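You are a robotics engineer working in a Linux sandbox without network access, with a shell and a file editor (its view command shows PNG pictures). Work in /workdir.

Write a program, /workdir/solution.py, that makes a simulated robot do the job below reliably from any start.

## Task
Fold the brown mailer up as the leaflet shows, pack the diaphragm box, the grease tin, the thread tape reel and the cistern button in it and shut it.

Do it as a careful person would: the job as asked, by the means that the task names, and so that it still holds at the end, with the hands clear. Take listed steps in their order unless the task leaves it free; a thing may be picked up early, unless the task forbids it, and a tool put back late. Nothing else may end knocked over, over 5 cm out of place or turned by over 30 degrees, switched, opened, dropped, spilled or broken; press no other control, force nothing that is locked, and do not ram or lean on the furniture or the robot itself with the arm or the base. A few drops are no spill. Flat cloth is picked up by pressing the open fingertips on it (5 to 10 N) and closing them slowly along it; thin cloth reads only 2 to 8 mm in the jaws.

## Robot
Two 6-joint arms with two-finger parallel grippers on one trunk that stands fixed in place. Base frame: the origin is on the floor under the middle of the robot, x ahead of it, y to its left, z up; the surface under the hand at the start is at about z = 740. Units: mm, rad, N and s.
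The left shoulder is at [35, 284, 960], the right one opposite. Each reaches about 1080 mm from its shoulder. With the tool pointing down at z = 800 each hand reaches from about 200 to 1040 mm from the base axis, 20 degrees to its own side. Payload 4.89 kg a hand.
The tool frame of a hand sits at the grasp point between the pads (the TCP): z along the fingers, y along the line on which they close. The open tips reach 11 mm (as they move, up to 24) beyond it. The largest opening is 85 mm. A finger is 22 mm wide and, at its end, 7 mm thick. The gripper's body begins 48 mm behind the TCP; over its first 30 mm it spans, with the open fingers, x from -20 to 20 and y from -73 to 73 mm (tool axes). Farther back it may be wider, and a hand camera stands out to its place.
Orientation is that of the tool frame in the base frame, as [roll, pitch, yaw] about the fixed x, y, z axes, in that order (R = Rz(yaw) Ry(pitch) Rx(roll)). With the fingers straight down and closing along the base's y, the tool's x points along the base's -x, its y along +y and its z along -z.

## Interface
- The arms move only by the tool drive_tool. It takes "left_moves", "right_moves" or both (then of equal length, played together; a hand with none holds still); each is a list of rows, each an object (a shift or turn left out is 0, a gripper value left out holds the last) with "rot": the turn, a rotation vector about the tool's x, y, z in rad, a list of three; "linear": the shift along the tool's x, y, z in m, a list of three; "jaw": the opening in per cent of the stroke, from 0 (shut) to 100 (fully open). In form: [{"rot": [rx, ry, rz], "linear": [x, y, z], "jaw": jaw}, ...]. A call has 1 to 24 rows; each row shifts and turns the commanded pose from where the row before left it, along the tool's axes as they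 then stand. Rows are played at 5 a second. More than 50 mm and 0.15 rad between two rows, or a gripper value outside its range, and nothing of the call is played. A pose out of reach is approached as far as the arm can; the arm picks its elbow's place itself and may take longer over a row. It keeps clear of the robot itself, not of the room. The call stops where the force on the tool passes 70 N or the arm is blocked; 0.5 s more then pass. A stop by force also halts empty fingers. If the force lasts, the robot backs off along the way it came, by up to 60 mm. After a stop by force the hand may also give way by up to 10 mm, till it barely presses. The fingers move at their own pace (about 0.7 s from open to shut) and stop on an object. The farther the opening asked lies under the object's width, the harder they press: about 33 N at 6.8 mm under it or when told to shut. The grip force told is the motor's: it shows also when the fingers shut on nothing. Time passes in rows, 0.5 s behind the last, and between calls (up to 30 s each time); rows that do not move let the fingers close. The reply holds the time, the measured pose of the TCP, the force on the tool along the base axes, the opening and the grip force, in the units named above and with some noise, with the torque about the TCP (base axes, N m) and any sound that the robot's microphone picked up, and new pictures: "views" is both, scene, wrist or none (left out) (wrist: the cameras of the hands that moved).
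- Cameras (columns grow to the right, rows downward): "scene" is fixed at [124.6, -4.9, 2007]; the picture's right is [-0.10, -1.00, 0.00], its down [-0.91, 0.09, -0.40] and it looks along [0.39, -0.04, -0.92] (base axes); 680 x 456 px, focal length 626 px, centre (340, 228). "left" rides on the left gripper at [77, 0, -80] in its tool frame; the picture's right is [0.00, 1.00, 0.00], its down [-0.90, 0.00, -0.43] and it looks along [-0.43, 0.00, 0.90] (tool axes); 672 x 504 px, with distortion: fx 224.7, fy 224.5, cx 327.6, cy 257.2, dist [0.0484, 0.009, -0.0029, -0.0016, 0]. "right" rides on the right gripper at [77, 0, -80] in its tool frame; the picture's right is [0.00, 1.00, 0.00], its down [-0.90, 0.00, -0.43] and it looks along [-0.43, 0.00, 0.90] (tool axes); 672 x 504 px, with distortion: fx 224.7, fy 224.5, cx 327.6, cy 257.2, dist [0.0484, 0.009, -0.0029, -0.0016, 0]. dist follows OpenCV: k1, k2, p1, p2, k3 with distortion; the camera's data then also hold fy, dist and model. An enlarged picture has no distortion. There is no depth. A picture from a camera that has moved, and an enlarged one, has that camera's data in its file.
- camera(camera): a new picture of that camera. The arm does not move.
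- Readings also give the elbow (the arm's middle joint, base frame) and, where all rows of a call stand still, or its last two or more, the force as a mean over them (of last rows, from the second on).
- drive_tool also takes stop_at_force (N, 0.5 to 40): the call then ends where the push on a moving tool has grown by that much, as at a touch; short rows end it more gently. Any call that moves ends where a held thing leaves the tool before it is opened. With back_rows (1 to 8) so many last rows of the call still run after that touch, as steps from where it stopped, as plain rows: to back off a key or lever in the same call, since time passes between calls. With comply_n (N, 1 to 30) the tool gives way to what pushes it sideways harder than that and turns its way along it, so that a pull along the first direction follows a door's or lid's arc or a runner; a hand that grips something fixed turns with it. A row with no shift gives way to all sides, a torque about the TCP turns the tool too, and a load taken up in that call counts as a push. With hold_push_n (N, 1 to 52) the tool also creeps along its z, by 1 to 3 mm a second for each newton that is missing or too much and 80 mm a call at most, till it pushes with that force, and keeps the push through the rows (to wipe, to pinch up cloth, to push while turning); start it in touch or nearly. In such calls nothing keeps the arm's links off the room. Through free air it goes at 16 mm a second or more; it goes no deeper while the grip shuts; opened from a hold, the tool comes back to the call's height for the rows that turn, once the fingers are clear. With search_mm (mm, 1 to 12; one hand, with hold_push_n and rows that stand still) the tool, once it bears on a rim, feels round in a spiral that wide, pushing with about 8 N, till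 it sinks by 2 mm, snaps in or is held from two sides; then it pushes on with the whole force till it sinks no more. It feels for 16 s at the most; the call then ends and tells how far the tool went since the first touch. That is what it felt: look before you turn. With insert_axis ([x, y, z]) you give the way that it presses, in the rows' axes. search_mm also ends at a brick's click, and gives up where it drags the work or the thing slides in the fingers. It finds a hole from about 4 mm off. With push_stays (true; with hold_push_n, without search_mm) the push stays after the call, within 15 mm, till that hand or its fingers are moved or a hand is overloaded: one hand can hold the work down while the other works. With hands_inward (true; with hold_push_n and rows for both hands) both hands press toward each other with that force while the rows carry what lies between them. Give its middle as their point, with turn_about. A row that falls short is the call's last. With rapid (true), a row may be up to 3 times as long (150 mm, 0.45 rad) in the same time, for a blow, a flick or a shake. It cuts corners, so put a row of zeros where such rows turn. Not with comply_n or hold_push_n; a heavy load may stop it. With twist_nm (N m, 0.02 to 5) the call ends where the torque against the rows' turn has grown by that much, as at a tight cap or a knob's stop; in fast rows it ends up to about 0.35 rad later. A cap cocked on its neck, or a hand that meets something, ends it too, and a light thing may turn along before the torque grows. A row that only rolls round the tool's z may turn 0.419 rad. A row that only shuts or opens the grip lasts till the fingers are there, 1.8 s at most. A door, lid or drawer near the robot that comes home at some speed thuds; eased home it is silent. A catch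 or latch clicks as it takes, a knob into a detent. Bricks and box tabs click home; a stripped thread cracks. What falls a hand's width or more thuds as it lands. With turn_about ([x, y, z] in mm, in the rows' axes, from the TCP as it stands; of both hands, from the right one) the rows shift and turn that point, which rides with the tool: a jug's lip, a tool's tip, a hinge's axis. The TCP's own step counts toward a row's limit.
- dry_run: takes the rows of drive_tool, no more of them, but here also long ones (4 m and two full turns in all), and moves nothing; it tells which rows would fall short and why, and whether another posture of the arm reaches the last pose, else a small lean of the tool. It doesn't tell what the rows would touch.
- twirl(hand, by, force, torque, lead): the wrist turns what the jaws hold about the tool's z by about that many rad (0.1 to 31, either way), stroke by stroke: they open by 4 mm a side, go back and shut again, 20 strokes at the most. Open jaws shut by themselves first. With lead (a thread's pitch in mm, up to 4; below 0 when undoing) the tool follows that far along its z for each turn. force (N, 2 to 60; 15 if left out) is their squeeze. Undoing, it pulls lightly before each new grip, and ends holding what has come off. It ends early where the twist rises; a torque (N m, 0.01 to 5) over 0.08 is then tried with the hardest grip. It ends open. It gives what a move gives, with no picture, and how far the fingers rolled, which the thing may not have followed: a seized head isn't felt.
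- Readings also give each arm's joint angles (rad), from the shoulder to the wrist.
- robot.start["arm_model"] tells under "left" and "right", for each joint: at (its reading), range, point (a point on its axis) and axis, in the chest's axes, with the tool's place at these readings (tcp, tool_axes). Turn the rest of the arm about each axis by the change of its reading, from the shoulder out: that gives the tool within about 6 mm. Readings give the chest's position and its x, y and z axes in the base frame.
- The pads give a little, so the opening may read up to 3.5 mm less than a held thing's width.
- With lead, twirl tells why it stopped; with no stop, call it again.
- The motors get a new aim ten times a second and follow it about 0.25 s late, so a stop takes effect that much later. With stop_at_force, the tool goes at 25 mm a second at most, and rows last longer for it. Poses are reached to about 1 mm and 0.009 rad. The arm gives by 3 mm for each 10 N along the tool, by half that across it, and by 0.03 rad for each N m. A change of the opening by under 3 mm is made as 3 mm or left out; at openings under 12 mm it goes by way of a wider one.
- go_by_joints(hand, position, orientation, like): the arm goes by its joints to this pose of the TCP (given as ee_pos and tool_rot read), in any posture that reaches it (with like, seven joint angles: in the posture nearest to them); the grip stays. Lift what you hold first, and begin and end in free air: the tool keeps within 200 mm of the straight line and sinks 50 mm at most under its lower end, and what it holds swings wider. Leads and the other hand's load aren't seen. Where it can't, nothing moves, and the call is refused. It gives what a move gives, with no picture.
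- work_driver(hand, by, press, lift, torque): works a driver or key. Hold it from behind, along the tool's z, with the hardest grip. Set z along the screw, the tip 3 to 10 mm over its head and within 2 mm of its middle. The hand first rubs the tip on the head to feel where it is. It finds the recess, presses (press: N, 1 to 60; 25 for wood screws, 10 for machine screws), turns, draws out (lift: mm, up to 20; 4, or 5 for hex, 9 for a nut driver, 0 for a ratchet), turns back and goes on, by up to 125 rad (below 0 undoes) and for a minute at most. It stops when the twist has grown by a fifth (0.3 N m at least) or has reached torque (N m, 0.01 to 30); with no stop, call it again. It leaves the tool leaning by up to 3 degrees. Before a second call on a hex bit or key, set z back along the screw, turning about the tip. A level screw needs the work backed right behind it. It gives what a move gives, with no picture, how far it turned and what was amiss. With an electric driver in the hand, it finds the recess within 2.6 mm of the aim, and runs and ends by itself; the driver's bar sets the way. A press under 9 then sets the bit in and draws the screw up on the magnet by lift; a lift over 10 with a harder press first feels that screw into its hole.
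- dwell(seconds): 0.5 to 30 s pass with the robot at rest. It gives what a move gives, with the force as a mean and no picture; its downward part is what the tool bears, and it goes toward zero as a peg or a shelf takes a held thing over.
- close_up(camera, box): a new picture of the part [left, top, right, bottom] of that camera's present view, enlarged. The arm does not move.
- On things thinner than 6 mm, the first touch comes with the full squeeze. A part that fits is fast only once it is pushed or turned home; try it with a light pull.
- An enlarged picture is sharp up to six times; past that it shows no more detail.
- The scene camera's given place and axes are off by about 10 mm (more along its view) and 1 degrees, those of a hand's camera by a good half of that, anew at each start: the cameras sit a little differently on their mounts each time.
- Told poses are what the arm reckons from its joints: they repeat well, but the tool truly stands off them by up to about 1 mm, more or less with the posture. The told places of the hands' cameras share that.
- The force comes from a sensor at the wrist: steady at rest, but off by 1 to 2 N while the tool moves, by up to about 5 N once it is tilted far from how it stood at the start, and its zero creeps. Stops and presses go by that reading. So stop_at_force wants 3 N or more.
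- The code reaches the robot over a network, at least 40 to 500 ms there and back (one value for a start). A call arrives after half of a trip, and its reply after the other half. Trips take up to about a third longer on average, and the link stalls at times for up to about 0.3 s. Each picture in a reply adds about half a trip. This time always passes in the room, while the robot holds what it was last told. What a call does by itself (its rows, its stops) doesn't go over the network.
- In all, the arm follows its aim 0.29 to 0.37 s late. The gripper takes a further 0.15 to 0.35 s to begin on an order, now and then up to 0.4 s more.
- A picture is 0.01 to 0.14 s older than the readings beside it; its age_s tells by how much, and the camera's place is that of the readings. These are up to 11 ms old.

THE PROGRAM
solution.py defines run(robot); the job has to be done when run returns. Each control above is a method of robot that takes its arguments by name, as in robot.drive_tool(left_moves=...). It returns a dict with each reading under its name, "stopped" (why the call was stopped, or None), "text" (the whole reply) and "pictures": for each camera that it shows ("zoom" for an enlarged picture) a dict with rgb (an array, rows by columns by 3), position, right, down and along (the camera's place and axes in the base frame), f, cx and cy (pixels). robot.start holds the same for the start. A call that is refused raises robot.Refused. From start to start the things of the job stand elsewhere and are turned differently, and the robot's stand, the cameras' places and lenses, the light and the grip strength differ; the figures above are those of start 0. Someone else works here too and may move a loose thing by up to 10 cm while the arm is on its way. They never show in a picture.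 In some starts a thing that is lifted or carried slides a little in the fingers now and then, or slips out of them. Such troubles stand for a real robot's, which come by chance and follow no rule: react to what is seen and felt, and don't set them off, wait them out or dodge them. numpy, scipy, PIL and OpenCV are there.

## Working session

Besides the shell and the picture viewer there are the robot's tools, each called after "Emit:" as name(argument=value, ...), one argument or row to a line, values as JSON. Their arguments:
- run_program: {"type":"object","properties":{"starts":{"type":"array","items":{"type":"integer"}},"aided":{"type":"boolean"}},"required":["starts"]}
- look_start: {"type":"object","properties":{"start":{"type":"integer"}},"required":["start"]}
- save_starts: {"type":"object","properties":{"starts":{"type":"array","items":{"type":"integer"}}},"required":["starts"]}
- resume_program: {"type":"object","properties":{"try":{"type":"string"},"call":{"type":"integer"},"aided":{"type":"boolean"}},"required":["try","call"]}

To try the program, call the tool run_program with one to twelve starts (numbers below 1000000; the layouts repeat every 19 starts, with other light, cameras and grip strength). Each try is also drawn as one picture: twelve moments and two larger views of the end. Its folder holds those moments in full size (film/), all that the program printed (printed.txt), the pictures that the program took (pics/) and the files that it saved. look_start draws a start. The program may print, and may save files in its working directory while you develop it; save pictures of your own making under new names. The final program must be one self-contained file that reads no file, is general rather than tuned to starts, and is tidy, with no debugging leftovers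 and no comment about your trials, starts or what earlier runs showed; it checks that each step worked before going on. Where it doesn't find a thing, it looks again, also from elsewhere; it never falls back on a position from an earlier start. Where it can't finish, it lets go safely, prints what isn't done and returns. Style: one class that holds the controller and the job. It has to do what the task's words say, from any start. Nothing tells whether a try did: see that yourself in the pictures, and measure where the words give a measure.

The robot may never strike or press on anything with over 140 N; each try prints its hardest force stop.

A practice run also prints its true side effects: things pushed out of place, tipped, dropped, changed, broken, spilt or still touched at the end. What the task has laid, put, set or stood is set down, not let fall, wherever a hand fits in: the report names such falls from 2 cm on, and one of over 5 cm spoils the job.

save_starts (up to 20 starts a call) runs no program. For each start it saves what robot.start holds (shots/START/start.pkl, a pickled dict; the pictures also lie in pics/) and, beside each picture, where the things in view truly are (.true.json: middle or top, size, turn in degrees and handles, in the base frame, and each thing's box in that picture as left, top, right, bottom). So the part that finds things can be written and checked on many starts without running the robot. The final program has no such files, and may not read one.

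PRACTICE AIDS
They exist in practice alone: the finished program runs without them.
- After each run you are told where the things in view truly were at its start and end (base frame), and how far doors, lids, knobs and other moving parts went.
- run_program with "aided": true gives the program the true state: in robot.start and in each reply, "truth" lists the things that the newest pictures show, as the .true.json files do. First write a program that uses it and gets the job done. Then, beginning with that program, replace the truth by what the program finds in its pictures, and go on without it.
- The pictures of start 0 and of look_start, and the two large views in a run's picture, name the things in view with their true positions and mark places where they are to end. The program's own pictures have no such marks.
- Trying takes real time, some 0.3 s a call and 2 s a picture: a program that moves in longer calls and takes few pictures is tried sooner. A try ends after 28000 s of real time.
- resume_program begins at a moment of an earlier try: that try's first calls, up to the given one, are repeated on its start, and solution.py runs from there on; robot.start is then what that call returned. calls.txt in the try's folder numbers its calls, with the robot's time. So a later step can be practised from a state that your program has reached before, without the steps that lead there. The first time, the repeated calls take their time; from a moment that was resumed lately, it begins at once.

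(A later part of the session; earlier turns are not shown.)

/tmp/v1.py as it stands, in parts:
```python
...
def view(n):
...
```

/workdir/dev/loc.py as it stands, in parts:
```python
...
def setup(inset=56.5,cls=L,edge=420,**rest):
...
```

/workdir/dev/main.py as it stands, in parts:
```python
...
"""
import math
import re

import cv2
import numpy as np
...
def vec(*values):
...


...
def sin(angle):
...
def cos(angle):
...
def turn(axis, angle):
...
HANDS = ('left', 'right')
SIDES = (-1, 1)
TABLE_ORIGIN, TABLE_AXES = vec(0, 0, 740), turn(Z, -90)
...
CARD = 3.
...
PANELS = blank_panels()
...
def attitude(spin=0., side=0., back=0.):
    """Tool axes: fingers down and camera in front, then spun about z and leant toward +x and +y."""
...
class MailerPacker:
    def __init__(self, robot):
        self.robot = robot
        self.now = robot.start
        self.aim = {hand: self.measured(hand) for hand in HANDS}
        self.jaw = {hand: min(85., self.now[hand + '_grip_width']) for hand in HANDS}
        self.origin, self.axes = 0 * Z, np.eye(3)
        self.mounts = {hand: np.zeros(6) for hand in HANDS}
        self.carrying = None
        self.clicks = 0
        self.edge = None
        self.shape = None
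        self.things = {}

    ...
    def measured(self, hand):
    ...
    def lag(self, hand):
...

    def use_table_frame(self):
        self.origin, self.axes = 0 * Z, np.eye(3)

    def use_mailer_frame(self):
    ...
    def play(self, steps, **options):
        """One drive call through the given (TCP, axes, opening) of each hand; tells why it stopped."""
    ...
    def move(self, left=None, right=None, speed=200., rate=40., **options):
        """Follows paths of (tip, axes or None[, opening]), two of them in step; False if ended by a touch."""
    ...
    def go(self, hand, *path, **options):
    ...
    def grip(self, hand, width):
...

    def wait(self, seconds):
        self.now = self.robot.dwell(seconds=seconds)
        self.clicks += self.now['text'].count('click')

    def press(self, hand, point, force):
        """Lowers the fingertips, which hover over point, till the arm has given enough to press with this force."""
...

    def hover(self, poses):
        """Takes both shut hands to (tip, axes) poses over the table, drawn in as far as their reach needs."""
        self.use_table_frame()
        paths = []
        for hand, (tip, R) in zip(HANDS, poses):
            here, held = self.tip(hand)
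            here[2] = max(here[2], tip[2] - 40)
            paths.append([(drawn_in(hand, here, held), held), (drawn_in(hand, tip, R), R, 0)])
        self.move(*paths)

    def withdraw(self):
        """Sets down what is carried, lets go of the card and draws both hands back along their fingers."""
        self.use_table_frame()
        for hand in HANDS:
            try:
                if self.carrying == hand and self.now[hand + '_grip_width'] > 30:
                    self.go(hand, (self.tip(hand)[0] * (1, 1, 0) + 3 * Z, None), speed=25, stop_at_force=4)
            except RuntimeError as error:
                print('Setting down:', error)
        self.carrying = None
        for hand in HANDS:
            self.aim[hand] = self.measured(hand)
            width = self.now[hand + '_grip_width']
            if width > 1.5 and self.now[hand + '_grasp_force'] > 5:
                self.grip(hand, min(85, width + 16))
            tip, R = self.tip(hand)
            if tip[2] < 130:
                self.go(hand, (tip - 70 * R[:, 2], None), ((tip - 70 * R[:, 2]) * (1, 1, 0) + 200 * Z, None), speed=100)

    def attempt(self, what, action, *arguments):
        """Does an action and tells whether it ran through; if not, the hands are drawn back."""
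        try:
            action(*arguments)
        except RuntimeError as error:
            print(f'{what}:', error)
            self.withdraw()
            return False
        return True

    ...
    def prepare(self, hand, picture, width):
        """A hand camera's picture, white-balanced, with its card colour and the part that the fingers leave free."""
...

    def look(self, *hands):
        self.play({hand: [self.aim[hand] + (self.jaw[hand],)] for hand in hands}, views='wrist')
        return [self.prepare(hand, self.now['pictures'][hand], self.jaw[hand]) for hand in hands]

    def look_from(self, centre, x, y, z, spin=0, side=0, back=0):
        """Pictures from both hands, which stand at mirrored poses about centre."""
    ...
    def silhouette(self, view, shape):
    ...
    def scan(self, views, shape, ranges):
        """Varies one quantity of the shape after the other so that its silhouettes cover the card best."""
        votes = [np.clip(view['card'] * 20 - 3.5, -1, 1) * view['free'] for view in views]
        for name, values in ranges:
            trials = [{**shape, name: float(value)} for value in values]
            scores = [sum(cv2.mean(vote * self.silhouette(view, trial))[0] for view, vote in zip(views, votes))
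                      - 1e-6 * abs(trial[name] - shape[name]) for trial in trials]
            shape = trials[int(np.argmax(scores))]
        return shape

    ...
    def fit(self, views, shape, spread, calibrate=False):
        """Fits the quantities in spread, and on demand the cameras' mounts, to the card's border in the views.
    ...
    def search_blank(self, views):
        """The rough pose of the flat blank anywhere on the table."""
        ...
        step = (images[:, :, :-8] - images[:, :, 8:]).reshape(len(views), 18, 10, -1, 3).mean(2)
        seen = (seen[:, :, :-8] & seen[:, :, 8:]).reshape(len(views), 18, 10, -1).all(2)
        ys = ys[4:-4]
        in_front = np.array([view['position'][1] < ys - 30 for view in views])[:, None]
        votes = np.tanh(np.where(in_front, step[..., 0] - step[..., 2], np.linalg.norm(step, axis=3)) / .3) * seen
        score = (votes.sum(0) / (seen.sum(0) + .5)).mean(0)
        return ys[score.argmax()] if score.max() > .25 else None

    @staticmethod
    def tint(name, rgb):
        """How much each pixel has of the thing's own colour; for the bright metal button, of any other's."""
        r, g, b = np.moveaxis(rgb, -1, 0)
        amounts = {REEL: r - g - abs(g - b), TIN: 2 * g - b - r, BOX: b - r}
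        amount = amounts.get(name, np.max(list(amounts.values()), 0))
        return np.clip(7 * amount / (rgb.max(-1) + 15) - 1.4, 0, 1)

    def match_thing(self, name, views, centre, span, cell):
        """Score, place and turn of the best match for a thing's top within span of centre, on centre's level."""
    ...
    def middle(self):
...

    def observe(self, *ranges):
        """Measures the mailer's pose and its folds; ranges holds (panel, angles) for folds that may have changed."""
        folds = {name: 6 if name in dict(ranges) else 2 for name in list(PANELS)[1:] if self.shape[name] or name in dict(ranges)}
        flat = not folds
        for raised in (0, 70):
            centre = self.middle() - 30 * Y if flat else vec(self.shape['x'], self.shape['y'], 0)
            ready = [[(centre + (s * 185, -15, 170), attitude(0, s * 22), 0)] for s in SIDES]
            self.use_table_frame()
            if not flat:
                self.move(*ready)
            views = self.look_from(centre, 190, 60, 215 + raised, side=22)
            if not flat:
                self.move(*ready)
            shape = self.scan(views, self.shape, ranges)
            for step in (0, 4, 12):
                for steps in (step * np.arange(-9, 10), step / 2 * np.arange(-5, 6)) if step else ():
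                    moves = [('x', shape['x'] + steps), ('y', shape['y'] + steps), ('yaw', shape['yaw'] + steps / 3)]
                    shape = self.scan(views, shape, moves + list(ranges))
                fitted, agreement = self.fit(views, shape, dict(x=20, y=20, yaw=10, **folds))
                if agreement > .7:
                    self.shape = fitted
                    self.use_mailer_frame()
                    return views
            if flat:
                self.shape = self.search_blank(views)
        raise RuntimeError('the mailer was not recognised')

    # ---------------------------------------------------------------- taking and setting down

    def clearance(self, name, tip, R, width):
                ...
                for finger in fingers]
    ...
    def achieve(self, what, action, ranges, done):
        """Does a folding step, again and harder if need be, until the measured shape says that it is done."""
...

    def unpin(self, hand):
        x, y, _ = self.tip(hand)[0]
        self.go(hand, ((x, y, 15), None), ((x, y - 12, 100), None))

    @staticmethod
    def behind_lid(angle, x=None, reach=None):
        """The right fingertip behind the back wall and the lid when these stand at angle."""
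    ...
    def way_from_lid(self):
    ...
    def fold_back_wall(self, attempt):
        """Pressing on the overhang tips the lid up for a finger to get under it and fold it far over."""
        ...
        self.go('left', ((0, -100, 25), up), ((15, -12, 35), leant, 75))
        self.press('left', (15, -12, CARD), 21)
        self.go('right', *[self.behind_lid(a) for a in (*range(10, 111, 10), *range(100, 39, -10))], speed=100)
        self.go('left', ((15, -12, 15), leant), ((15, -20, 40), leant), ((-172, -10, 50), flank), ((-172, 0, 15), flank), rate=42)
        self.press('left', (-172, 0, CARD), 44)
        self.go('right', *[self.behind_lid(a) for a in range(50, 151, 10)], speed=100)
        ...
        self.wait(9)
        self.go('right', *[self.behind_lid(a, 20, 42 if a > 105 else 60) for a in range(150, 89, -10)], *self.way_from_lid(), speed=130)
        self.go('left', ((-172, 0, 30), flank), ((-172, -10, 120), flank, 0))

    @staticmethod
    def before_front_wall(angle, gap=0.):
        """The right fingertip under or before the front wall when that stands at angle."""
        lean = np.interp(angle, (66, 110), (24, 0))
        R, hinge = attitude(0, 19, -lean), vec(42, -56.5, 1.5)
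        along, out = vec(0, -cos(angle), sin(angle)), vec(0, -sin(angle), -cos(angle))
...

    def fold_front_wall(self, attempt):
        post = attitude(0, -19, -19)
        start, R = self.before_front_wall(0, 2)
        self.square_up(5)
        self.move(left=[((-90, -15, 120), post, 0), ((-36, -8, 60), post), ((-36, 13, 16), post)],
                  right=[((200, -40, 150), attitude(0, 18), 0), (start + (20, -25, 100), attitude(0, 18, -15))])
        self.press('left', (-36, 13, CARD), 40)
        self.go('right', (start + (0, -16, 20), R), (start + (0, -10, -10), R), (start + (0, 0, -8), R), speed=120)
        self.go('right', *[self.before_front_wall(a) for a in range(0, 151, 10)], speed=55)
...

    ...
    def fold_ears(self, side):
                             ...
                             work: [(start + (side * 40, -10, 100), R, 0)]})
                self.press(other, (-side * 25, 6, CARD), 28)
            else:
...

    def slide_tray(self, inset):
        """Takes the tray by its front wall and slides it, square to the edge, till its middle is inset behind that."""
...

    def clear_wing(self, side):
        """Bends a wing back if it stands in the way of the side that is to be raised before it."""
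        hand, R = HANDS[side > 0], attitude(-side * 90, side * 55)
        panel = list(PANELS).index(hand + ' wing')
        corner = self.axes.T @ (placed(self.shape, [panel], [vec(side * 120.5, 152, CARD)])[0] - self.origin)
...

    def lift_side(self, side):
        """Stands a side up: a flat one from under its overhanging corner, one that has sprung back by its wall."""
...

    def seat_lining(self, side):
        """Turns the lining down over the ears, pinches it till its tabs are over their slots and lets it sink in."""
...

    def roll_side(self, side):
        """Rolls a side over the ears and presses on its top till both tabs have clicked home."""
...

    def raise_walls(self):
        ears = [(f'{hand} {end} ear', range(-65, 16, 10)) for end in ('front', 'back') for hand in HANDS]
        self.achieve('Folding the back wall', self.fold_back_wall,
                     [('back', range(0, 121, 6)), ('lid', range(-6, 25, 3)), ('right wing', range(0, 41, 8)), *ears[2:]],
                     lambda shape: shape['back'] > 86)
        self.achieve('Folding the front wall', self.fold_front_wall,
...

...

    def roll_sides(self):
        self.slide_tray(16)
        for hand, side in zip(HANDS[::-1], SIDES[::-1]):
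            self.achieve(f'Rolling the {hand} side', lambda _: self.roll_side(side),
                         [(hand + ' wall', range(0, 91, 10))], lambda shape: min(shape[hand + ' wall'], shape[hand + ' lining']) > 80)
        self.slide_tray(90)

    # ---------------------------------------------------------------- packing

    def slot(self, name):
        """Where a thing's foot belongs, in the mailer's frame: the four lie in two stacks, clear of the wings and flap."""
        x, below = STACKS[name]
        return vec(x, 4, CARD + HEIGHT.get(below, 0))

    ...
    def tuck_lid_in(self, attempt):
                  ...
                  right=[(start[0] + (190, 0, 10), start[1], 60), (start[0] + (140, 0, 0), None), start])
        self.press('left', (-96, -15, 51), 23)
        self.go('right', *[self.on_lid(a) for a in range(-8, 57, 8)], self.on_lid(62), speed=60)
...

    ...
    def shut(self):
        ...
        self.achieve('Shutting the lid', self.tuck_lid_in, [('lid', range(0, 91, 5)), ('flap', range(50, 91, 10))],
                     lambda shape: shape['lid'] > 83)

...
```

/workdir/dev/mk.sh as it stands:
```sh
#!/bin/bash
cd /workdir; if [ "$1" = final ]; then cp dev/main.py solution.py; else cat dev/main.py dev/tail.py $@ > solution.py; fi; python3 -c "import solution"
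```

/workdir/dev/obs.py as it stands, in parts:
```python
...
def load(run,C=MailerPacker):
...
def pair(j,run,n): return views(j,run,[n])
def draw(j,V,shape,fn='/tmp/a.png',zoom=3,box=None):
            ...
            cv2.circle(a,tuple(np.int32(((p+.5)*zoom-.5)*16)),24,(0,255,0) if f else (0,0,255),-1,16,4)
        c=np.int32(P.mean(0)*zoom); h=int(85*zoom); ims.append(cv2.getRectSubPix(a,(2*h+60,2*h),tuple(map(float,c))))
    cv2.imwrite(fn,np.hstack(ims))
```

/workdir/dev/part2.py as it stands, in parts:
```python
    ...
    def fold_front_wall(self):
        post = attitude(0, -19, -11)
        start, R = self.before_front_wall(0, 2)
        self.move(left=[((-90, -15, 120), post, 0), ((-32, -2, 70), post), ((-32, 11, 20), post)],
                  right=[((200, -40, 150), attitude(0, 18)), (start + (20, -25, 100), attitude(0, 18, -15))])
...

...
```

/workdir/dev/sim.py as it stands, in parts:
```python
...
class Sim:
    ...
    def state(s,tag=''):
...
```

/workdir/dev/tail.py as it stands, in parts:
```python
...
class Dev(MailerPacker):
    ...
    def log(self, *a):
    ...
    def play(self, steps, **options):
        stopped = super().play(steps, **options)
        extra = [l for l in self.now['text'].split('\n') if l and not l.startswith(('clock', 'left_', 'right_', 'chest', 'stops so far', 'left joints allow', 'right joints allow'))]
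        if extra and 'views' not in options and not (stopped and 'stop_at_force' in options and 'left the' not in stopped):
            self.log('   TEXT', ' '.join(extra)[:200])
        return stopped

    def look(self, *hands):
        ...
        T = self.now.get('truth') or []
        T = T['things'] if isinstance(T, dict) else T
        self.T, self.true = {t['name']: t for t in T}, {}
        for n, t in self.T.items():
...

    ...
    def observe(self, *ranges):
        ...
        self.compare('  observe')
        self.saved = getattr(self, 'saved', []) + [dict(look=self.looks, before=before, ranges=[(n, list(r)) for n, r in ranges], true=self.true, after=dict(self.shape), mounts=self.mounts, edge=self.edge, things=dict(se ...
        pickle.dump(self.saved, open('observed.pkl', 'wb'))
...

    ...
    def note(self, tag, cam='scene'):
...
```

View /tmp/a.png

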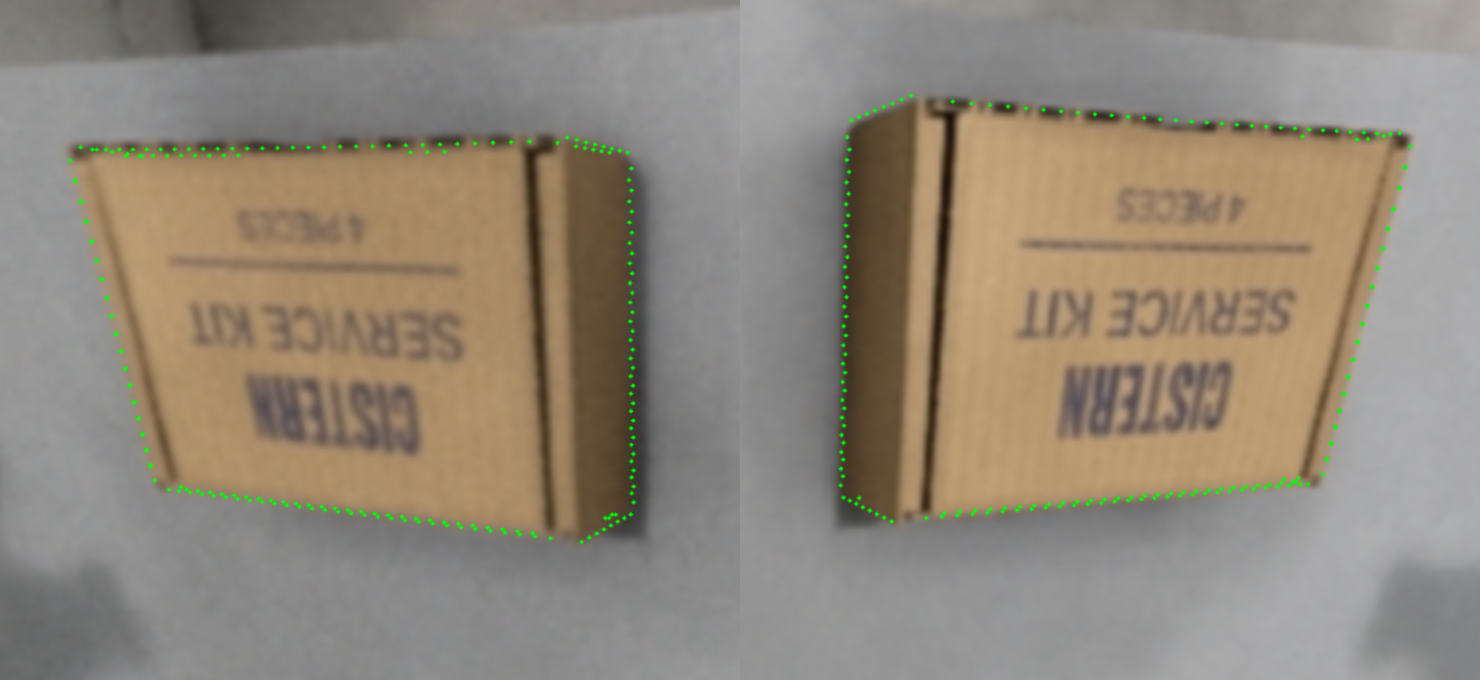

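```bash
cd /workdir/dev; python3 - <<'EOF'
s=open('main.py').read()
def rep(a,b,n=1):
    global s
    assert s.count(a)==n,(s.count(a),a)
    s=s.replace(a,b)
rep("import math\nimport re\n","import math\nimport re\nfrom itertools import product\n")
rep("        self.carrying = None\n        self.clicks = 0\n","        self.carrying = None\n        self.pinning = None\n        self.clicks = 0\n")
rep('''    def use_table_frame(self):''','''    def realign(self, hand):
        """Rows are relative, so their small errors add up; this takes a free hand to the pose that it should have."""
        p, R = self.aim[hand]
        try:
            self.now = self.robot.go_by_joints(hand=hand, position=(TABLE_ORIGIN + TABLE_AXES @ p).tolist(),
                                               orientation=Rot.from_matrix(TABLE_AXES @ R).as_euler('xyz').tolist(),
                                               like=list(self.now[hand + '_joint angles']))
        except self.robot.Refused:
            self.aim[hand] = self.measured(hand)

    def use_table_frame(self):''')
rep('''    def hover(self, poses):''','''    def pin(self, hand, point, force):
        self.pinning = hand
        self.press(hand, point, force)

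    def unpin(self, hand):
        x, y, _ = self.tip(hand)[0]
        self.go(hand, ((x, y, 15), None), ((x, y - 12, 100), None))

    def hover(self, poses):''')
a=s.index("    def withdraw(self):"); b=s.index("    def attempt(self, what")
s=s[:a]+'''    def withdraw(self):
        """Sets down what is carried and draws the hands back along their fingers, the one that pins the card last."""
        self.use_table_frame()
        for hand in sorted(HANDS, key=lambda hand: hand == self.pinning):
            for _ in range(2):
                try:
                    self.let_go(hand)
                    break
                except RuntimeError as error:
                    print(f'Drawing the {hand} hand back:', error)

    def let_go(self, hand):
        if self.carrying == hand:
            if self.now[hand + '_grip_width'] > 30:
                self.go(hand, (self.tip(hand)[0] * (1, 1, 0) + 3 * Z, None), speed=25, stop_at_force=4)
            self.carrying = None
        width = self.now[hand + '_grip_width']
        if 1.5 < width < 60:
            self.grip(hand, width + 16)
        tip, R = self.tip(hand)
        if tip[2] < 170:
            tip = tip - 70 * R[:, 2]
            self.go(hand, (tip, None), ((tip[0], tip[1], max(tip[2], 170)), None), speed=80)

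'''+s[b:]
rep('''        return [self.prepare(hand, self.now['pictures'][hand], self.jaw[hand]) for hand in hands]
''','''        views = [self.prepare(hand, self.now['pictures'][hand], self.jaw[hand]) for hand in hands]
        for hand in hands:
            if self.lag(hand) > 1.4:
                self.realign(hand)
        return views
''')
rep('''        """Varies one quantity of the shape after the other so that its silhouettes cover the card best."""
        votes = [np.clip(view['card'] * 20 - 3.5, -1, 1) * view['free'] for view in views]
        for name, values in ranges:
            trials = [{**shape, name: float(value)} for value in values]
            scores = [sum(cv2.mean(vote * self.silhouette(view, trial))[0] for view, vote in zip(views, votes))
                      - 1e-6 * abs(trial[name] - shape[name]) for trial in trials]
''','''        """Tries the values of each (quantity or quantities, values) in turn and keeps what covers the card best."""
        votes = [np.clip(view['card'] * 20 - 3.5, -1, 1) * view['free'] for view in views]
        for names, values in ranges:
            trials = [{**shape, **dict(zip(np.ravel(names), np.ravel(value).astype(float)))} for value in values]
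            scores = [sum(cv2.mean(vote * self.silhouette(view, trial))[0] for view, vote in zip(views, votes))
                      - 1e-6 * sum(abs(trial[name] - shape[name]) for name in np.ravel(names)) for trial in trials]
''')
a=s.index("    def observe(self, *ranges):"); b=s.index("    # ---------------------------------------------------------------- taking and")
s=s[:a]+'''    def recognise(self, views, ranges):
        """Fits the mailer to the views, first where it is expected and then ever farther from there."""
        changing = [name for names, _ in ranges for name in np.ravel(names)]
        folds = {name: 6 if name in changing else 2 for name in list(PANELS)[1:] if self.shape[name] or name in changing}
        for steps in ((), (4, 2), (20, 8, 3)):
            shape = self.scan(views, self.shape, ranges)
            for step in steps:
                shifts = step * np.arange(-6, 7)
                shape = self.scan(views, shape, [(('x', 'y'), product(shape['x'] + shifts, shape['y'] + shifts)),
                                                 ('yaw', shape['yaw'] + shifts / 3), *ranges])
            shape, agreement = self.fit(views, shape, dict(x=20, y=20, yaw=10, **folds))
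            if agreement > .7:
                self.shape = shape
                return True
        return False

    def observe(self, *ranges):
        """Measures the mailer's pose and its folds; ranges holds (panels, angles) for folds that may have changed."""
        flat = self.flat() and not ranges
        height, lean = (100, 48) if self.shape['lid'] > 80 else (215, 22)
        for raised in (0, 70):
            centre = self.middle() - 30 * Y if flat else vec(self.shape['x'], self.shape['y'], 0)
            ready = [[(centre + (s * 185, -15, 170), attitude(0, s * 22), 0)] for s in SIDES]
            self.use_table_frame()
            if not flat:
                self.move(*ready)
            views = self.look_from(centre, 190, 60, height + raised, side=lean)
            if not flat:
                self.move(*ready)
            if self.recognise(views, ranges):
                self.use_mailer_frame()
                return views
            if flat:
                self.shape = self.search_blank(views)
        raise RuntimeError('the mailer was not recognised')

'''+s[b:]
rep('''    def unpin(self, hand):
        x, y, _ = self.tip(hand)[0]
        self.go(hand, ((x, y, 15), None), ((x, y - 12, 100), None))

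    @staticmethod
    def behind_lid''','''    @staticmethod
    def behind_lid''')
rep("self.press('left', (15, -12, CARD), 21)","self.pin('left', (15, -12, CARD), 21)")
rep("self.press('left', (-172, 0, CARD), 44)","self.pin('left', (-172, 0, CARD), 44)")
rep('''*self.way_from_lid(), speed=130)
''','''*self.way_from_lid(), speed=130)
        self.clear_wing(1, 86)
''')
rep('''        lean = np.interp(angle, (66, 110), (24, 0))
        R, hinge = attitude(0, 19, -lean), vec(42, -56.5, 1.5)''','''        lean = np.interp(angle, (70, 110), (20, 0))
        R, hinge = attitude(0, 17, -lean), vec(40, -56.5, 1.5)''')
rep('''        post = attitude(0, -19, -19)
        start, R = self.before_front_wall(0, 2)''','''        post = attitude(0, -19, -11)
        start, R = self.before_front_wall(0, 10)''')
rep("((-36, -8, 60), post), ((-36, 13, 16), post)]","((-32, -2, 70), post), ((-32, 11, 20), post)]")
rep("(start + (20, -25, 100), attitude(0, 18, -15))","(start + (20, -18, 100), attitude(0, 18, -15))")
rep("self.press('left', (-36, 13, CARD), 40)","self.pin('left', (-32, 11, CARD), 40)")
rep("self.go('right', (start + (0, -16, 20), R), (start + (0, -10, -10), R), (start + (0, 0, -8), R), speed=120)",
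    "self.go('right', (start + (0, -12, 25), R), (start, R), speed=120)")
rep("self.press(other, (-side * 25, 6, CARD), 28)","self.pin(other, (-side * 25, 6, CARD), 28)")
rep("self.press('left', (-96, -15, 51), 23)","self.pin('left', (-96, -15, 51), 23)")
a=s.index("    def clear_wing(self, side):"); b=s.index("    def lift_side(self, side):")
s=s[:a]+'''    def clear_wing(self, side, back):
        """Bends a wing back, out of the way of the side that rises before it, and leans the back wall to that angle."""
        hand, R = HANDS[side > 0], attitude(-side * 90, side * 55)
        crease, out = vec(side * 81.9, 56.5 + 112 * cos(back), 112), side * 15 * X
        self.go(hand, ((side * 165, 48, 140), R, 64), ((side * 130, 48, 125), R), ((side * 97, 48, 112), R), (crease + out, R, 20), speed=130)
        self.grip(hand, 0)
        self.go(hand, *[(crease + turn(Z, side * a) @ out, turn(Z, side * a) @ R) for a in (12, 24, 36)])
        self.wait(1)
        self.go(hand, *[(crease + turn(Z, side * a) @ out, turn(Z, side * a) @ R) for a in (22, 11)])
        self.grip(hand, 30)
        self.go(hand, ((side * 165, 64, 140), R), ((side * 215, 10, 140), attitude(-side * 45, side * 45)))
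        self.shape[hand + ' wing'] = -10.

'''+s[b:]
a=s.index("    def roll_side(self, side):"); b=s.index("    def raise_walls(self):")
s=s[:a]+'''    def roll_side(self, side, attempt):
        """Rolls a side over the ears and presses on its top till both tabs have clicked home."""
        work, other = HANDS[::-side]
        post, thumb = attitude(-side * 45, -side * 16, -9), attitude(side * 90, 0, -10)
        self.move(**{other: [((-side * 60, -10, 120), post, 0), ((-side * 32, 4, 20), post)]})
        self.pin(other, (-side * 38, 4, CARD), 33)
        if self.shape[work + ' wall'] < 80:
            back_is_free = self.shape[other + ' wall'] < 80
            if self.shape[work + ' wing'] > -5 or back_is_free and (attempt or self.shape['back'] > 90.3):
                self.clear_wing(side, 86 if back_is_free else 89)
            self.lift_side(side)
            self.seat_lining(side)
        self.go(work, ((side * 89, -22, 76), attitude(side * 45, 0, -12), 0), ((side * 88, -12, 72), thumb))
        for y, force in ((-7, 32), (-24, 42), (8, 42)):
            self.go(work, ((side * 88, y, 60), thumb), speed=60)
            self.press(work, (side * 87, y, 51), force)
            self.go(work, ((side * 88, y, 62), thumb), speed=60)
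            if self.clicks > 1 or not self.clicks and not attempt:
                break
        self.go(work, ((side * 100, -15, 85), thumb), ((side * 150, -35, 120), attitude(side * 45, side * 15, -10)))
        self.unpin(other)
        if self.clicks:
            self.shape.update(front=90., back=90.)

'''+s[b:]
rep("('right wing', range(0, 41, 8)), *ears[2:]],\n                     lambda shape: shape['back'] > 86)","('right wing', range(-18, 23, 8)), *ears[2:]],\n                     lambda shape: shape['back'] > 84)")
a=s.index("    def roll_sides(self):"); b=s.index("    # ---------------------------------------------------------------- packing")
s=s[:a]+'''    def roll_sides(self):
        states = [(wall, wall / 2, 0) for wall in range(0, 61, 10)] + [(50, 40, 30), (50, 40, 62), (90, 80, 99), (90, 90, 90)]
        self.slide_tray(16)
        for hand, side in zip(HANDS[::-1], SIDES[::-1]):
            self.clicks = 0
            self.achieve(f'Rolling the {hand} side', lambda attempt: self.roll_side(side, attempt),
                         [([f'{hand} {part}' for part in ('wall', 'top', 'lining')], states)],
                         lambda shape: self.clicks and shape[hand + ' wall'] > 80)
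            self.shape.update({f'{hand} {part}': 90. for part in ('wall', 'top', 'lining')})
        self.slide_tray(90)

'''+s[b:]
rep("lambda shape: shape['lid'] > 83)","lambda shape: shape['lid'] > 84)")
open('main.py','w').write(s)

t=open('tail.py').read()
a=t.index("    def look(self, *hands):"); b=t.index("        T = T['things'] if isinstance(T, dict) else T\n        self.T, self.true")
t=t[:a]+'''    def realign(self, hand):
        before = self.lag(hand)
        super().realign(hand)
        if before > 2.5 or self.lag(hand) > 1.4: self.log('   REALIGN', hand, round(before, 1), round(self.lag(hand), 1))

    def look(self, *hands):
        views = super().look(*hands)
        self.looks = getattr(self, 'looks', 0) + 1
        T = self.seen.get('truth') or []
'''+t[b:]
t=t.replace("        stopped = super().play(steps, **options)\n","        stopped = super().play(steps, **options)\n        if 'views' in options: self.seen = self.now\n")
t=t.replace('''    def clear_wing(self, side):
        t = self.now['clock']
        super().clear_wing(side)
        if self.now['clock'] > t: self.note('wing', HANDS[side > 0])''','''    def clear_wing(self, side, back):
        super().clear_wing(side, back)
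        self.note('wing', HANDS[side > 0])''')
t=t.replace("self.log('   TEXT', ' '.join(extra)[:200])","self.log('   TEXT', ' '.join(extra).split('; the commanded')[0][:150])")
t=t.replace('''    def wait(self, seconds):
        super().wait(seconds)

''','')
t=t.replace("dict(look=self.looks, before","dict(look=self.looks, clock=self.seen['clock'], before")
open('tail.py','w').write(t)
EOF
./mk.sh; cat > /tmp/t_obs.py <<'EOF'
import sys,time
sys.path.insert(0,'/workdir/dev')
from obs import *
import json
def looknums(run):
    calls=[l.split() for l in open(f'/workdir/runs/{run}/calls.txt') if l[0].isdigit()]
    return calls
run='042_start25'
print(open(f'/workdir/runs/{run}/calls.txt').read()[:600])
j,R,nums=load(run); print(nums)
for r in R: print(r['look'],end=' ')
EOF
python3 /tmp/t_obs.py
```

```text
1 2.9 s drive_tool
2 4.1 s drive_tool
3 7.5 s drive_tool
4 8.8 s drive_tool
5 13.3 s drive_tool
6 14.5 s drive_tool
7 18.5 s drive_tool
8 19.7 s drive_tool
9 27.6 s drive_tool
10 28.8 s drive_tool
11 30.5 s drive_tool
12 32.5 s drive_tool
13 34.3 s drive_tool
14 36.8 s drive_tool
15 38.6 s drive_tool
16 41.0 s drive_tool
17 42.4 s drive_tool
18 45.1 s drive_tool
19 46.3 s drive_tool
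20 47.9 s drive_tool
21 49.9 s drive_tool
22 51.1 s drive_tool
23 55.1 s drive_tool
24 57.2 s drive_tool
25 62.3 s drive_tool
26 63.6 s drive_tool
27 65.7 s drive_tool
28 67.3 s drive_tool
29 71.2 s drive_tool
30 7
[2, 5, 8, 11, 14, 29, 32, 35, 43, 46, 53, 56, 64, 98, 112, 122, 141, 162, 182, 192, 205, 211, 221, 225, 227, 235, 245, 256, 261, 263, 274, 276, 285, 297, 301, 303, 314, 316, 326, 336]
7 9 11 13 14 15 16 17 18 19 20 22 25 28 29 
```

```bash
cd /workdir/dev; cat >> obs.py <<'EOF'
def looks(run):
    calls={int(l.split()[0]):l.split()[3] for l in open(f'/workdir/runs/{run}/calls.txt') if l[0].isdigit()}
    alln=sorted({int(f.split('/')[-1][:3]) for f in glob.glob(f'/workdir/runs/{run}/pics/*.png')}-{0})
    return [n for k,n in enumerate(alln) if calls.get(n-k)=='drive_tool']
EOF
cat > /tmp/t_obs.py <<'EOF'
import sys,time
sys.path.insert(0,'/workdir/dev')
from obs import *
states = [(wall, wall / 2, 0) for wall in range(0, 61, 10)] + [(50, 40, 30), (50, 40, 62), (90, 80, 99), (90, 90, 90)]
def test(run,L,hand,flat=True):
    j,R,_=load(run); N=looks(run); r=[r for r in R if r['look']==L][0]
    j.mounts=r['mounts']; j.shape=dict(r['before']); names=[f'{hand} {p}' for p in('wall','top','lining')]
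    j.shape.update(dict.fromkeys(names,0.))
    V=pair(j,run,N[L-1]); t=time.time(); ok=j.recognise(V,[(names,states)])
    print(run,L,ok,f'{time.time()-t:.1f}s',*[f"{k}={j.shape[k]:.0f}/{r['true'].get(k,np.nan):.0f}" for k in ['x','y','yaw','back']+names])
test('042_start25',22,'right')
test('042_start21',17,'right'); test('042_start21',18,'left')
for L in (20,21,22): test('042_start26',L,'right')
test('042_start21',16,'right')
EOF
python3 /tmp/t_obs.py
```

```text
042_start25 22 False 2.7s x=-62/42 y=489/514 yaw=0/11 back=89/90 right wall=0/89 right top=0/81 right lining=0/86
042_start21 17 True 0.1s x=-52/-51 y=435/435 yaw=1/1 back=90/nan right wall=-1/89 right top=-0/91 right lining=-0/88
042_start21 18 False 1.4s x=-51/-51 y=436/436 yaw=1/0 back=90/nan left wall=0/89 left top=0/92 left lining=0/nan
042_start26 20 False 1.4s x=-57/-58 y=535/535 yaw=-0/0 back=87/nan right wall=0/49 right top=0/40 right lining=0/63
042_start26 21 True 0.1s x=-59/-59 y=536/536 yaw=-0/0 back=91/nan right wall=51/51 right top=43/39 right lining=62/67
042_start26 22 True 0.1s x=-61/-60 y=537/537 yaw=-0/0 back=91/nan right wall=90/52 right top=80/38 right lining=99/68
042_start21 16 True 0.1s x=-51/-52 y=435/434 yaw=1/1 back=88/nan right wall=-0/nan right top=1/0 right lining=1/0
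```

```bash
cd /workdir/dev; python3 - <<'EOF'
from obs import *
run='042_start21'
N=looks(run); print(len(N),N)
print([l.split()[0] for l in open(f'/workdir/runs/{run}/calls.txt') if 'camera' in l])
print(json.load(open(f'/workdir/runs/{run}/pics/176_right.json')).keys())
EOF
```

```text
40 [2, 5, 8, 11, 14, 29, 32, 35, 43, 46, 53, 90, 110, 131, 152, 162, 176, 182, 191, 202, 215, 221, 231, 241, 251, 254, 269, 272, 275, 290, 292, 295, 310, 312, 315, 330, 336, 361, 378, 396]
['140', '145', '154', '176', '181', '190']
dict_keys(['position', 'right', 'down', 'along', 'f', 'cx', 'cy', 'fy', 'dist', 'model', 'age_s'])
```

```bash
cd /workdir/dev; python3 - <<'EOF'
s=open('obs.py').read()
s=s[:s.index("def looks(run)")]+'''def looks(run):
    import os
    P=f'/workdir/runs/{run}/pics/'
    alln=sorted({int(f.split('/')[-1][:3]) for f in glob.glob(P+'*.png')}-{0})
    kinds=[]
    log=open(f'/workdir/runs/{run}/log.txt').read().split('\\n')
    out=[]; L=0; it=iter(alln)
    for l in log:
        m=re.search(r' L(\\d+) ',l)
        if m:
            while L<int(m.group(1)): out.append(next(it)); L+=1
        elif re.match(r'\\d+ \\[',l): next(it)
    return out
'''
open('obs.py','w').write(s)
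EOF
python3 /tmp/t_obs.py
```

```text
042_start25 22 False 2.7s x=-62/42 y=489/514 yaw=0/11 back=89/90 right wall=0/89 right top=0/81 right lining=0/86
042_start21 17 True 0.1s x=-51/-51 y=436/435 yaw=1/1 back=91/nan right wall=89/89 right top=90/91 right lining=90/88
042_start21 18 True 0.1s x=-50/-51 y=438/436 yaw=0/0 back=90/nan left wall=90/89 left top=90/92 left lining=90/nan
042_start26 20 True 0.1s x=-59/-58 y=536/535 yaw=-0/0 back=91/nan right wall=51/49 right top=43/40 right lining=62/63
042_start26 21 True 0.1s x=-60/-59 y=537/536 yaw=-0/0 back=91/nan right wall=53/51 right top=43/39 right lining=62/67
042_start26 22 True 0.1s x=-61/-60 y=538/537 yaw=-0/0 back=91/nan right wall=54/52 right top=42/38 right lining=62/68
042_start21 16 True 0.1s x=-51/-52 y=435/434 yaw=1/1 back=88/nan right wall=-0/nan right top=1/0 right lining=1/0
```

```bash
cd /workdir/dev; python3 - <<'EOF'
from obs import *
run='042_start25'; j,R,_=load(run); N=looks(run); r=[r for r in R if r['look']==22][0]; j.mounts=r['mounts']
V=pair(j,run,N[20])+pair(j,run,N[21])
ims=[cv2.resize(np.uint8(np.clip(v['rgb'][...,::-1],0,255)),None,fx=.8,fy=.8) for v in V]
cv2.imwrite('/tmp/a.png',np.vstack([np.hstack(ims[:2]),np.hstack(ims[2:])]))
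states = [(wall, wall / 2, 0) for wall in range(0, 61, 10)] + [(50, 40, 30), (50, 40, 62), (90, 80, 99), (90, 90, 90)]
names=[f'right {p}' for p in('wall','top','lining')]
for VV in (V[:2],V[2:]):
    s={**r['before'],**r['true']}; f,q=j.fit(VV,s,dict(x=20,y=20,yaw=10)); print('from truth',round(q,2),f['x'],f['y'],f['yaw'])
    s=j.scan(VV,r['before'],[(names,states)]); 
    for step in (20,8,3):
        sh=step*np.arange(-6,7)
        s=j.scan(VV,s,[(('x','y'),product(s['x']+sh,s['y']+sh)),('yaw',s['yaw']+sh/3),(names,states)]); print(step,[round(s[k]) for k in ['x','y','yaw']+names])
EOF
```

```text
from truth 0.02 42.58805057659286 515.4622471726299 15.956104925463283
20 [-142, 609, 27, 90, 90, 90]
8 [-158, 657, 32, 90, 90, 90]
3 [-170, 675, 38, 90, 90, 90]
from truth 0.06 43.86663788134351 500.9352757236119 12.022571399126631
20 [-162, 609, 40, 50, 40, 62]
8 [-162, 657, 24, 90, 80, 99]
3 [-156, 675, 24, 90, 80, 99]
```

View /tmp/a.png

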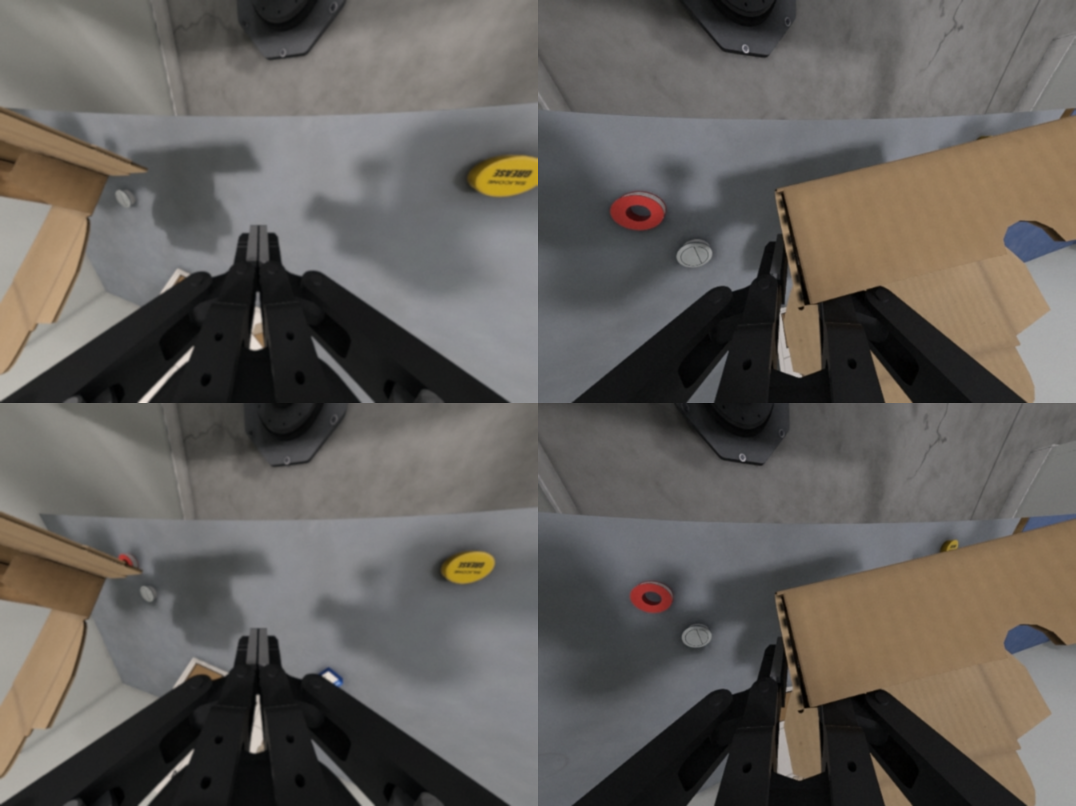

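```bash
cd /workdir/dev; cat > /tmp/t_obs2.py <<'EOF'
import sys,time
sys.path.insert(0,'/workdir/dev')
from obs import *
rng=np.random.default_rng(1)
for run in ('042_start21','042_start24'):
    j,R,_=load(run); N=looks(run)
    for r in R[2:-2]:
        j.mounts=r['mounts']; V=pair(j,run,N[r['look']-1]); out=[]
        for d,a in ((30,6),(90,15)):
            t=rng.uniform(0,360); j.shape=dict(r['before']); j.shape['x']+=d*cos(t); j.shape['y']+=d*sin(t); j.shape['yaw']+=a*rng.choice([-1,1])
            t=time.time(); ok=j.recognise(V,r['ranges'])
            out.append(f"{ok} {time.time()-t:.1f}s d={np.hypot(j.shape['x']-r['after']['x'],j.shape['y']-r['after']['y']):.1f} fold={max(abs(j.shape[k]-r['after'][k]) for k in PANELS):.0f}")
        print(run[-2:],r['look'],*out,sep=' | ')
EOF
python3 /tmp/t_obs2.py
```

```text
21 | 11 | True 0.1s d=0.0 fold=0 | True 2.1s d=0.0 fold=0
21 | 12 | True 1.3s d=0.2 fold=1 | True 3.0s d=0.2 fold=2
21 | 13 | True 1.2s d=0.1 fold=1 | True 1.2s d=0.1 fold=59
21 | 14 | True 0.2s d=0.1 fold=170 | True 2.9s d=0.0 fold=70
21 | 15 | True 0.2s d=0.0 fold=130 | True 2.9s d=0.1 fold=100
21 | 16 | True 0.1s d=0.0 fold=0 | True 1.0s d=0.0 fold=0
21 | 17 | True 0.1s d=0.0 fold=0 | True 2.7s d=0.0 fold=0
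21 | 18 | True 0.1s d=0.0 fold=0 | True 2.7s d=0.0 fold=0
21 | 19 | True 0.1s d=0.0 fold=0 | True 1.1s d=0.0 fold=0
21 | 32 | True 0.1s d=0.1 fold=1 | True 2.7s d=0.0 fold=0
21 | 33 | True 0.2s d=0.1 fold=109 | True 3.3s d=0.1 fold=67
21 | 34 | True 1.3s d=0.0 fold=0 | True 2.8s d=0.1 fold=6
24 | 13 | True 0.1s d=0.0 fold=0 | True 2.3s d=0.0 fold=0
24 | 15 | True 2.2s d=0.0 fold=0 | True 2.3s d=0.0 fold=0
24 | 17 | True 1.0s d=0.0 fold=0 | True 2.3s d=0.0 fold=0
24 | 19 | True 0.1s d=0.0 fold=0 | True 2.3s d=0.0 fold=0
24 | 21 | True 0.1s d=0.0 fold=0 | True 2.3s d=0.0 fold=0
24 | 22 | True 0.2s d=0.1 fold=21 | True 3.3s d=0.0 fold=0
24 | 23 | True 0.2s d=0.2 fold=60 | True 2.9s d=0.0 fold=1
24 | 24 | True 0.2s d=0.1 fold=170 | True 3.2s d=0.0 fold=110
24 | 25 | True 0.2s d=0.0 fold=101 | True 1.5s d=0.1 fold=102
24 | 26 | True 0.1s d=0.0 fold=0 | True 2.4s d=0.0 fold=0
24 | 27 | True 0.1s d=0.0 fold=0 | True 2.7s d=0.0 fold=0
24 | 28 | True 0.1s d=0.3 fold=24 | True 1.2s d=0.1 fold=0
24 | 29 | True 0.1s d=0.0 fold=0 | True 1.1s d=0.0 fold=0
24 | 42 | True 0.1s d=0.0 fold=0 | True 1.2s d=0.0 fold=0
24 | 43 | True 1.6s d=0.1 fold=57 | True 3.4s d=0.0 fold=18
24 | 44 | True 0.2s d=0.5 fold=33 | True 2.9s d=0.0 fold=1
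```

```bash
cd /workdir/dev; python3 - <<'EOF'
s=open('main.py').read()
a=s.index("    def recognise(self, views, ranges):"); b=s.index("    def observe(self, *ranges):")
s=s[:a]+'''    def recognise(self, views, ranges):
        """Fits the mailer to the views, first where it is expected and then ever farther from there."""
        changing = [name for names, _ in ranges for name in np.ravel(names)]
        spread = {name: 6 if name in changing else 2 for name in list(PANELS)[1:] if self.shape[name] or name in changing}
        spread.update(x=20, y=20, yaw=10)
        for steps in ((), (4, 2), (20, 8, 3)):
            shape = self.scan(views, self.shape, ranges)
            for step in steps:
                shifts = step * np.arange(-6, 7)
                shape = self.scan(views, shape, [(('x', 'y'), product(shape['x'] + shifts, shape['y'] + shifts)),
                                                 ('yaw', shape['yaw'] + shifts / 3), *ranges])
            shape, _ = self.fit(views, shape, spread)
            shape = self.scan(views, dict(self.shape, x=shape['x'], y=shape['y'], yaw=shape['yaw']), ranges)
            shape, agreement = self.fit(views, shape, spread)
            if agreement > .7:
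                self.shape = shape
                return True
        return False

'''+s[b:]
open('main.py','w').write(s)
EOF
python3 /tmp/t_obs2.py | awk '{print}' | grep -v "fold=[0-3] .*fold=[0-3]$"; python3 /tmp/t_obs.py | tail -6; export PYTHONPATH=$PYTHONPATH:.; sed -n 140,200p sim.py | grep -n "def " 
```

```text
21 | 18 | True 0.3s d=0.0 fold=0 | True 1.3s d=0.1 fold=25
21 | 33 | True 0.4s d=0.0 fold=19 | True 3.8s d=0.0 fold=19
24 | 24 | True 0.4s d=0.0 fold=0 | True 1.9s d=0.2 fold=130
24 | 43 | True 0.5s d=0.1 fold=58 | True 2.2s d=0.0 fold=107
24 | 44 | True 0.4s d=0.0 fold=0 | True 1.8s d=0.3 fold=6
042_start21 17 True 0.3s x=-51/-51 y=436/435 yaw=1/1 back=91/nan right wall=89/89 right top=90/91 right lining=90/88
042_start21 18 True 0.3s x=-50/-51 y=438/436 yaw=0/0 back=90/nan left wall=90/89 left top=90/92 left lining=90/nan
042_start26 20 True 0.3s x=-59/-58 y=536/535 yaw=-0/0 back=91/nan right wall=51/49 right top=43/40 right lining=62/63
042_start26 21 True 0.2s x=-60/-59 y=537/536 yaw=-0/0 back=91/nan right wall=53/51 right top=43/39 right lining=62/67
042_start26 22 True 0.3s x=-61/-60 y=538/537 yaw=-0/0 back=91/nan right wall=54/52 right top=42/38 right lining=62/68
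042_start21 16 True 0.3s x=-51/-52 y=435/434 yaw=1/1 back=88/nan right wall=-0/nan right top=1/0 right lining=1/0
1:    def near(s):
9:    def truth(s):
16:    def reply(s,stopped,truth=True):
22:    def drive_tool(s,left_moves=None,right_moves=None,stop_at_force=None,views=None,**kw):
51:    def dwell(s,seconds): s.run(min(seconds,1)); s.crease(2*max(0,min(2,(seconds-1)/4.2))); return s.reply(None)
52:    def camera(s,camera): return s.reply(None)
53:    def save(s,fn): pickle.dump((s.d.qpos.copy(),s.mx,s.mn,s.cr,s.latched,s.cmd,s.jaw,s.edge),open(fn,'wb'))
54:    def load(s,fn):
56:    def state(s,tag=''):
60:    def faces(s):
```

```bash
cd /workdir/dev; export PYTHONPATH=$PYTHONPATH:.; cat > /tmp/l1.py <<'EOF'
from loc import *
import time
t=time.time()
j=setup(56.5); j.verbose=False
j.fold_back_wall(0); j.robot.state('back'); j.observe()
j.fold_front_wall(0); j.robot.state('front'); j.observe()
print(time.time()-t)
EOF
python3 /tmp/l1.py 2>&1 | cut -c1-600
```

```text
[start] t=2.2 (56.5,50.0,-0.0) yaw -90.0 tilt 0.0 |  | F 0,0,-0 0,-0,0 |   
[back] t=54.8 (47.3,51.7,-0.0) yaw -91.5 tilt 0.0 | BW=64 lid=22 RLW=4 | F 0,0,0 0,-0,0 | L.pad>FW:1 R.pad>RLW:69 L.pad>base:6 R.fol2>RLW:3 R.pad>lid:45 L.box>TF:0 L.box>lid:1 L.pad>LIW:18 R.coup>lid:2 R.pad>BW:6 R.fol2>BW:1 R.coup>TF:0 CURL 17 GAP 24 leftbox/rightbfol
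      near L.box~lid:0 L.box~TF:-0 R.fol~RLW:2 R.coup~RLW:2 R.drv~lid:2 R.drv~TF:2 R.coup~lid:-0 R.coup~TF:-0 R.fol~lid:3 R.fol~BW:3 R.coup~BW:4
[front] t=85.2 (59.0,50.6,-0.0) yaw -89.2 tilt 0.0 | FW=101 BW=65 lid=22 RFE=-47 RLW=4 LFE=-47 | F -0,-0,0 -0,0,0 | R.pad>RIW:1 L.pad>LIW:0 L.pad>base:38 R.pad>FW:16 R.coup>RFE:1  GAP 0 leftbcoup/rightacoup
      near R.coup~RFE:-0
15.51819920539856
```

```bash
cd /workdir/dev; export PYTHONPATH=$PYTHONPATH:.; cat > /tmp/l1.py <<'EOF'
from loc import *
j=setup(56.5); j.verbose=False
class V(L):
    def clear_wing(s,*a):
        s.robot.state('before'); s.verbose=True; super().clear_wing(*a); s.verbose=False
j.__class__=V
j.fold_back_wall(0); j.robot.state('back')
EOF
python3 /tmp/l1.py 2>&1 | cut -c1-330
```

```text
[start] t=2.2 (56.5,50.0,-0.0) yaw -90.0 tilt 0.0 |  | F 0,0,-0 0,-0,0 |   
[before] t=41.4 (14.8,57.4,0.0) yaw -101.6 tilt 0.0 | BW=67 RLW=14 | F 0,0,13 0,0,-0 | L.pad>FW:1 R.pad>RLW:3 L.pad>base:6 R.fol2>RLW:3 R.pad>lid:4 L.box>TF:0 L.box>lid:1 L.pad>LIW:18 R.coup>lid:2 R.pad>BW:6 R.fol2>BW:1 R.coup>TF:0 CURL 17 GAP 24 leftbox/rightbfol
      near L.box~lid:0 L.box~TF:-0 R.fol~RLW:2 R.coup~RLW:2 R.drv~lid:2 R.drv~TF:2 R.coup~lid:-0 R.coup~TF:-0 R.fol~lid:3 R.fol~BW:3 R.coup~BW:4
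[clear_wing:953] t=44.4 (14.8,57.4,0.0) yaw -101.6 tilt 0.0 | BW=59 RLW=12 | F -0,0,13 -0,0,0 | L.pad>LIW:7 R.pad>RLW:0 CURL 17 
[clear_wing:955] t=47.3 (39.9,48.6,0.0) yaw -93.9 tilt 0.1 | BW=45 lid=44 RLW=-40 | F -0,-0,14 -0,-1,5 | R.pad>RLW:42 L.pad>LIW:9 R.pad>lid:45 CURL 17 
[clear_wing:957] t=49.7 (46.6,51.3,0.0) yaw -91.7 tilt 0.0 | BW=64 lid=27 RLW=-12 | F -0,3,13 1,-6,5 | R.pad>lid:19 R.pad>RLW:69 L.pad>LIW:9 CURL 17 
[clear_wing:959] t=53.2 (47.2,51.9,0.0) yaw -91.5 tilt 0.0 | BW=64 lid=22 RLW=4 | F 0,0,13 0,-0,0 | R.pad>RLW:68 L.pad>LIW:7 CURL 17 
[back] t=54.8 (47.3,51.7,-0.0) yaw -91.5 tilt 0.0 | BW=64 lid=22 RLW=4 | F 0,0,0 0,-0,0 | L.pad>LIW:7 CURL 17 
```

```bash
cd /workdir/dev; python3 - <<'EOF'
from obs import *
import glob
for run,L in (('042_start21',33),('042_start24',43)):
    j,R,_=load(run); N=looks(run); r=[r for r in R if r['look']==L][0]; j.mounts=r['mounts']; V=pair(j,run,N[L-1])
    votes=[np.clip(v['card']*20-3.5,-1,1)*v['free'] for v in V]
    for name in ('left wing','right wing','flap'):
        sc=[sum(cv2.mean(w*j.silhouette(v,{**r['after'],**r['true'],name:a}))[0] for v,w in zip(V,votes)) for a in range(0,121,10)]
        print(run,name,r['true'].get(name),np.round((np.array(sc)-max(sc))*1e4,1))
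    j.shape=dict(r['before']); j.recognise(V,r['ranges']); print([round(j.shape[k]) for k in ('left wing','right wing','flap','lid')])
draw(j,V,{**r['after'],**r['true']},zoom=2.5)
EOF
sed -i 's/h=int(85\*zoom)/h=int(125*zoom)/' obs.py
```

```text
042_start21 left wing 103.4 [-36.1 -28.7 -21.  -14.4  -9.4  -6.1  -4.8  -4.7  -4.1  -4.   -2.2   0.
  -2.8]
042_start21 right wing 95.9 [-40.7 -32.6 -24.3 -16.2 -11.1  -7.1  -3.8  -1.5  -0.6   0.   -0.1  -2.4
  -5.9]
042_start21 flap 64.0 [-172.7 -124.9  -70.4  -41.3  -33.9  -18.1    0.    -2.9  -13.1  -19.
  -21.6  -23.7  -27.7]
[102, 90, 64, 1]
042_start24 left wing 103.4 [-34.  -26.7 -18.3 -13.1  -8.9  -5.   -3.4  -3.6  -3.5  -3.3  -2.1   0.
  -2.6]
042_start24 right wing 94.4 [-32.7 -24.6 -16.4 -12.   -7.4  -3.4  -0.9  -0.9  -1.5  -1.4  -0.3   0.
  -2.8]
042_start24 flap 65.9 [-165.1 -115.4  -60.1  -40.6  -32.9  -17.5    0.    -3.8  -14.1  -20.4
  -23.2  -25.1  -29.1]
[107, 99, 65, 0]
```

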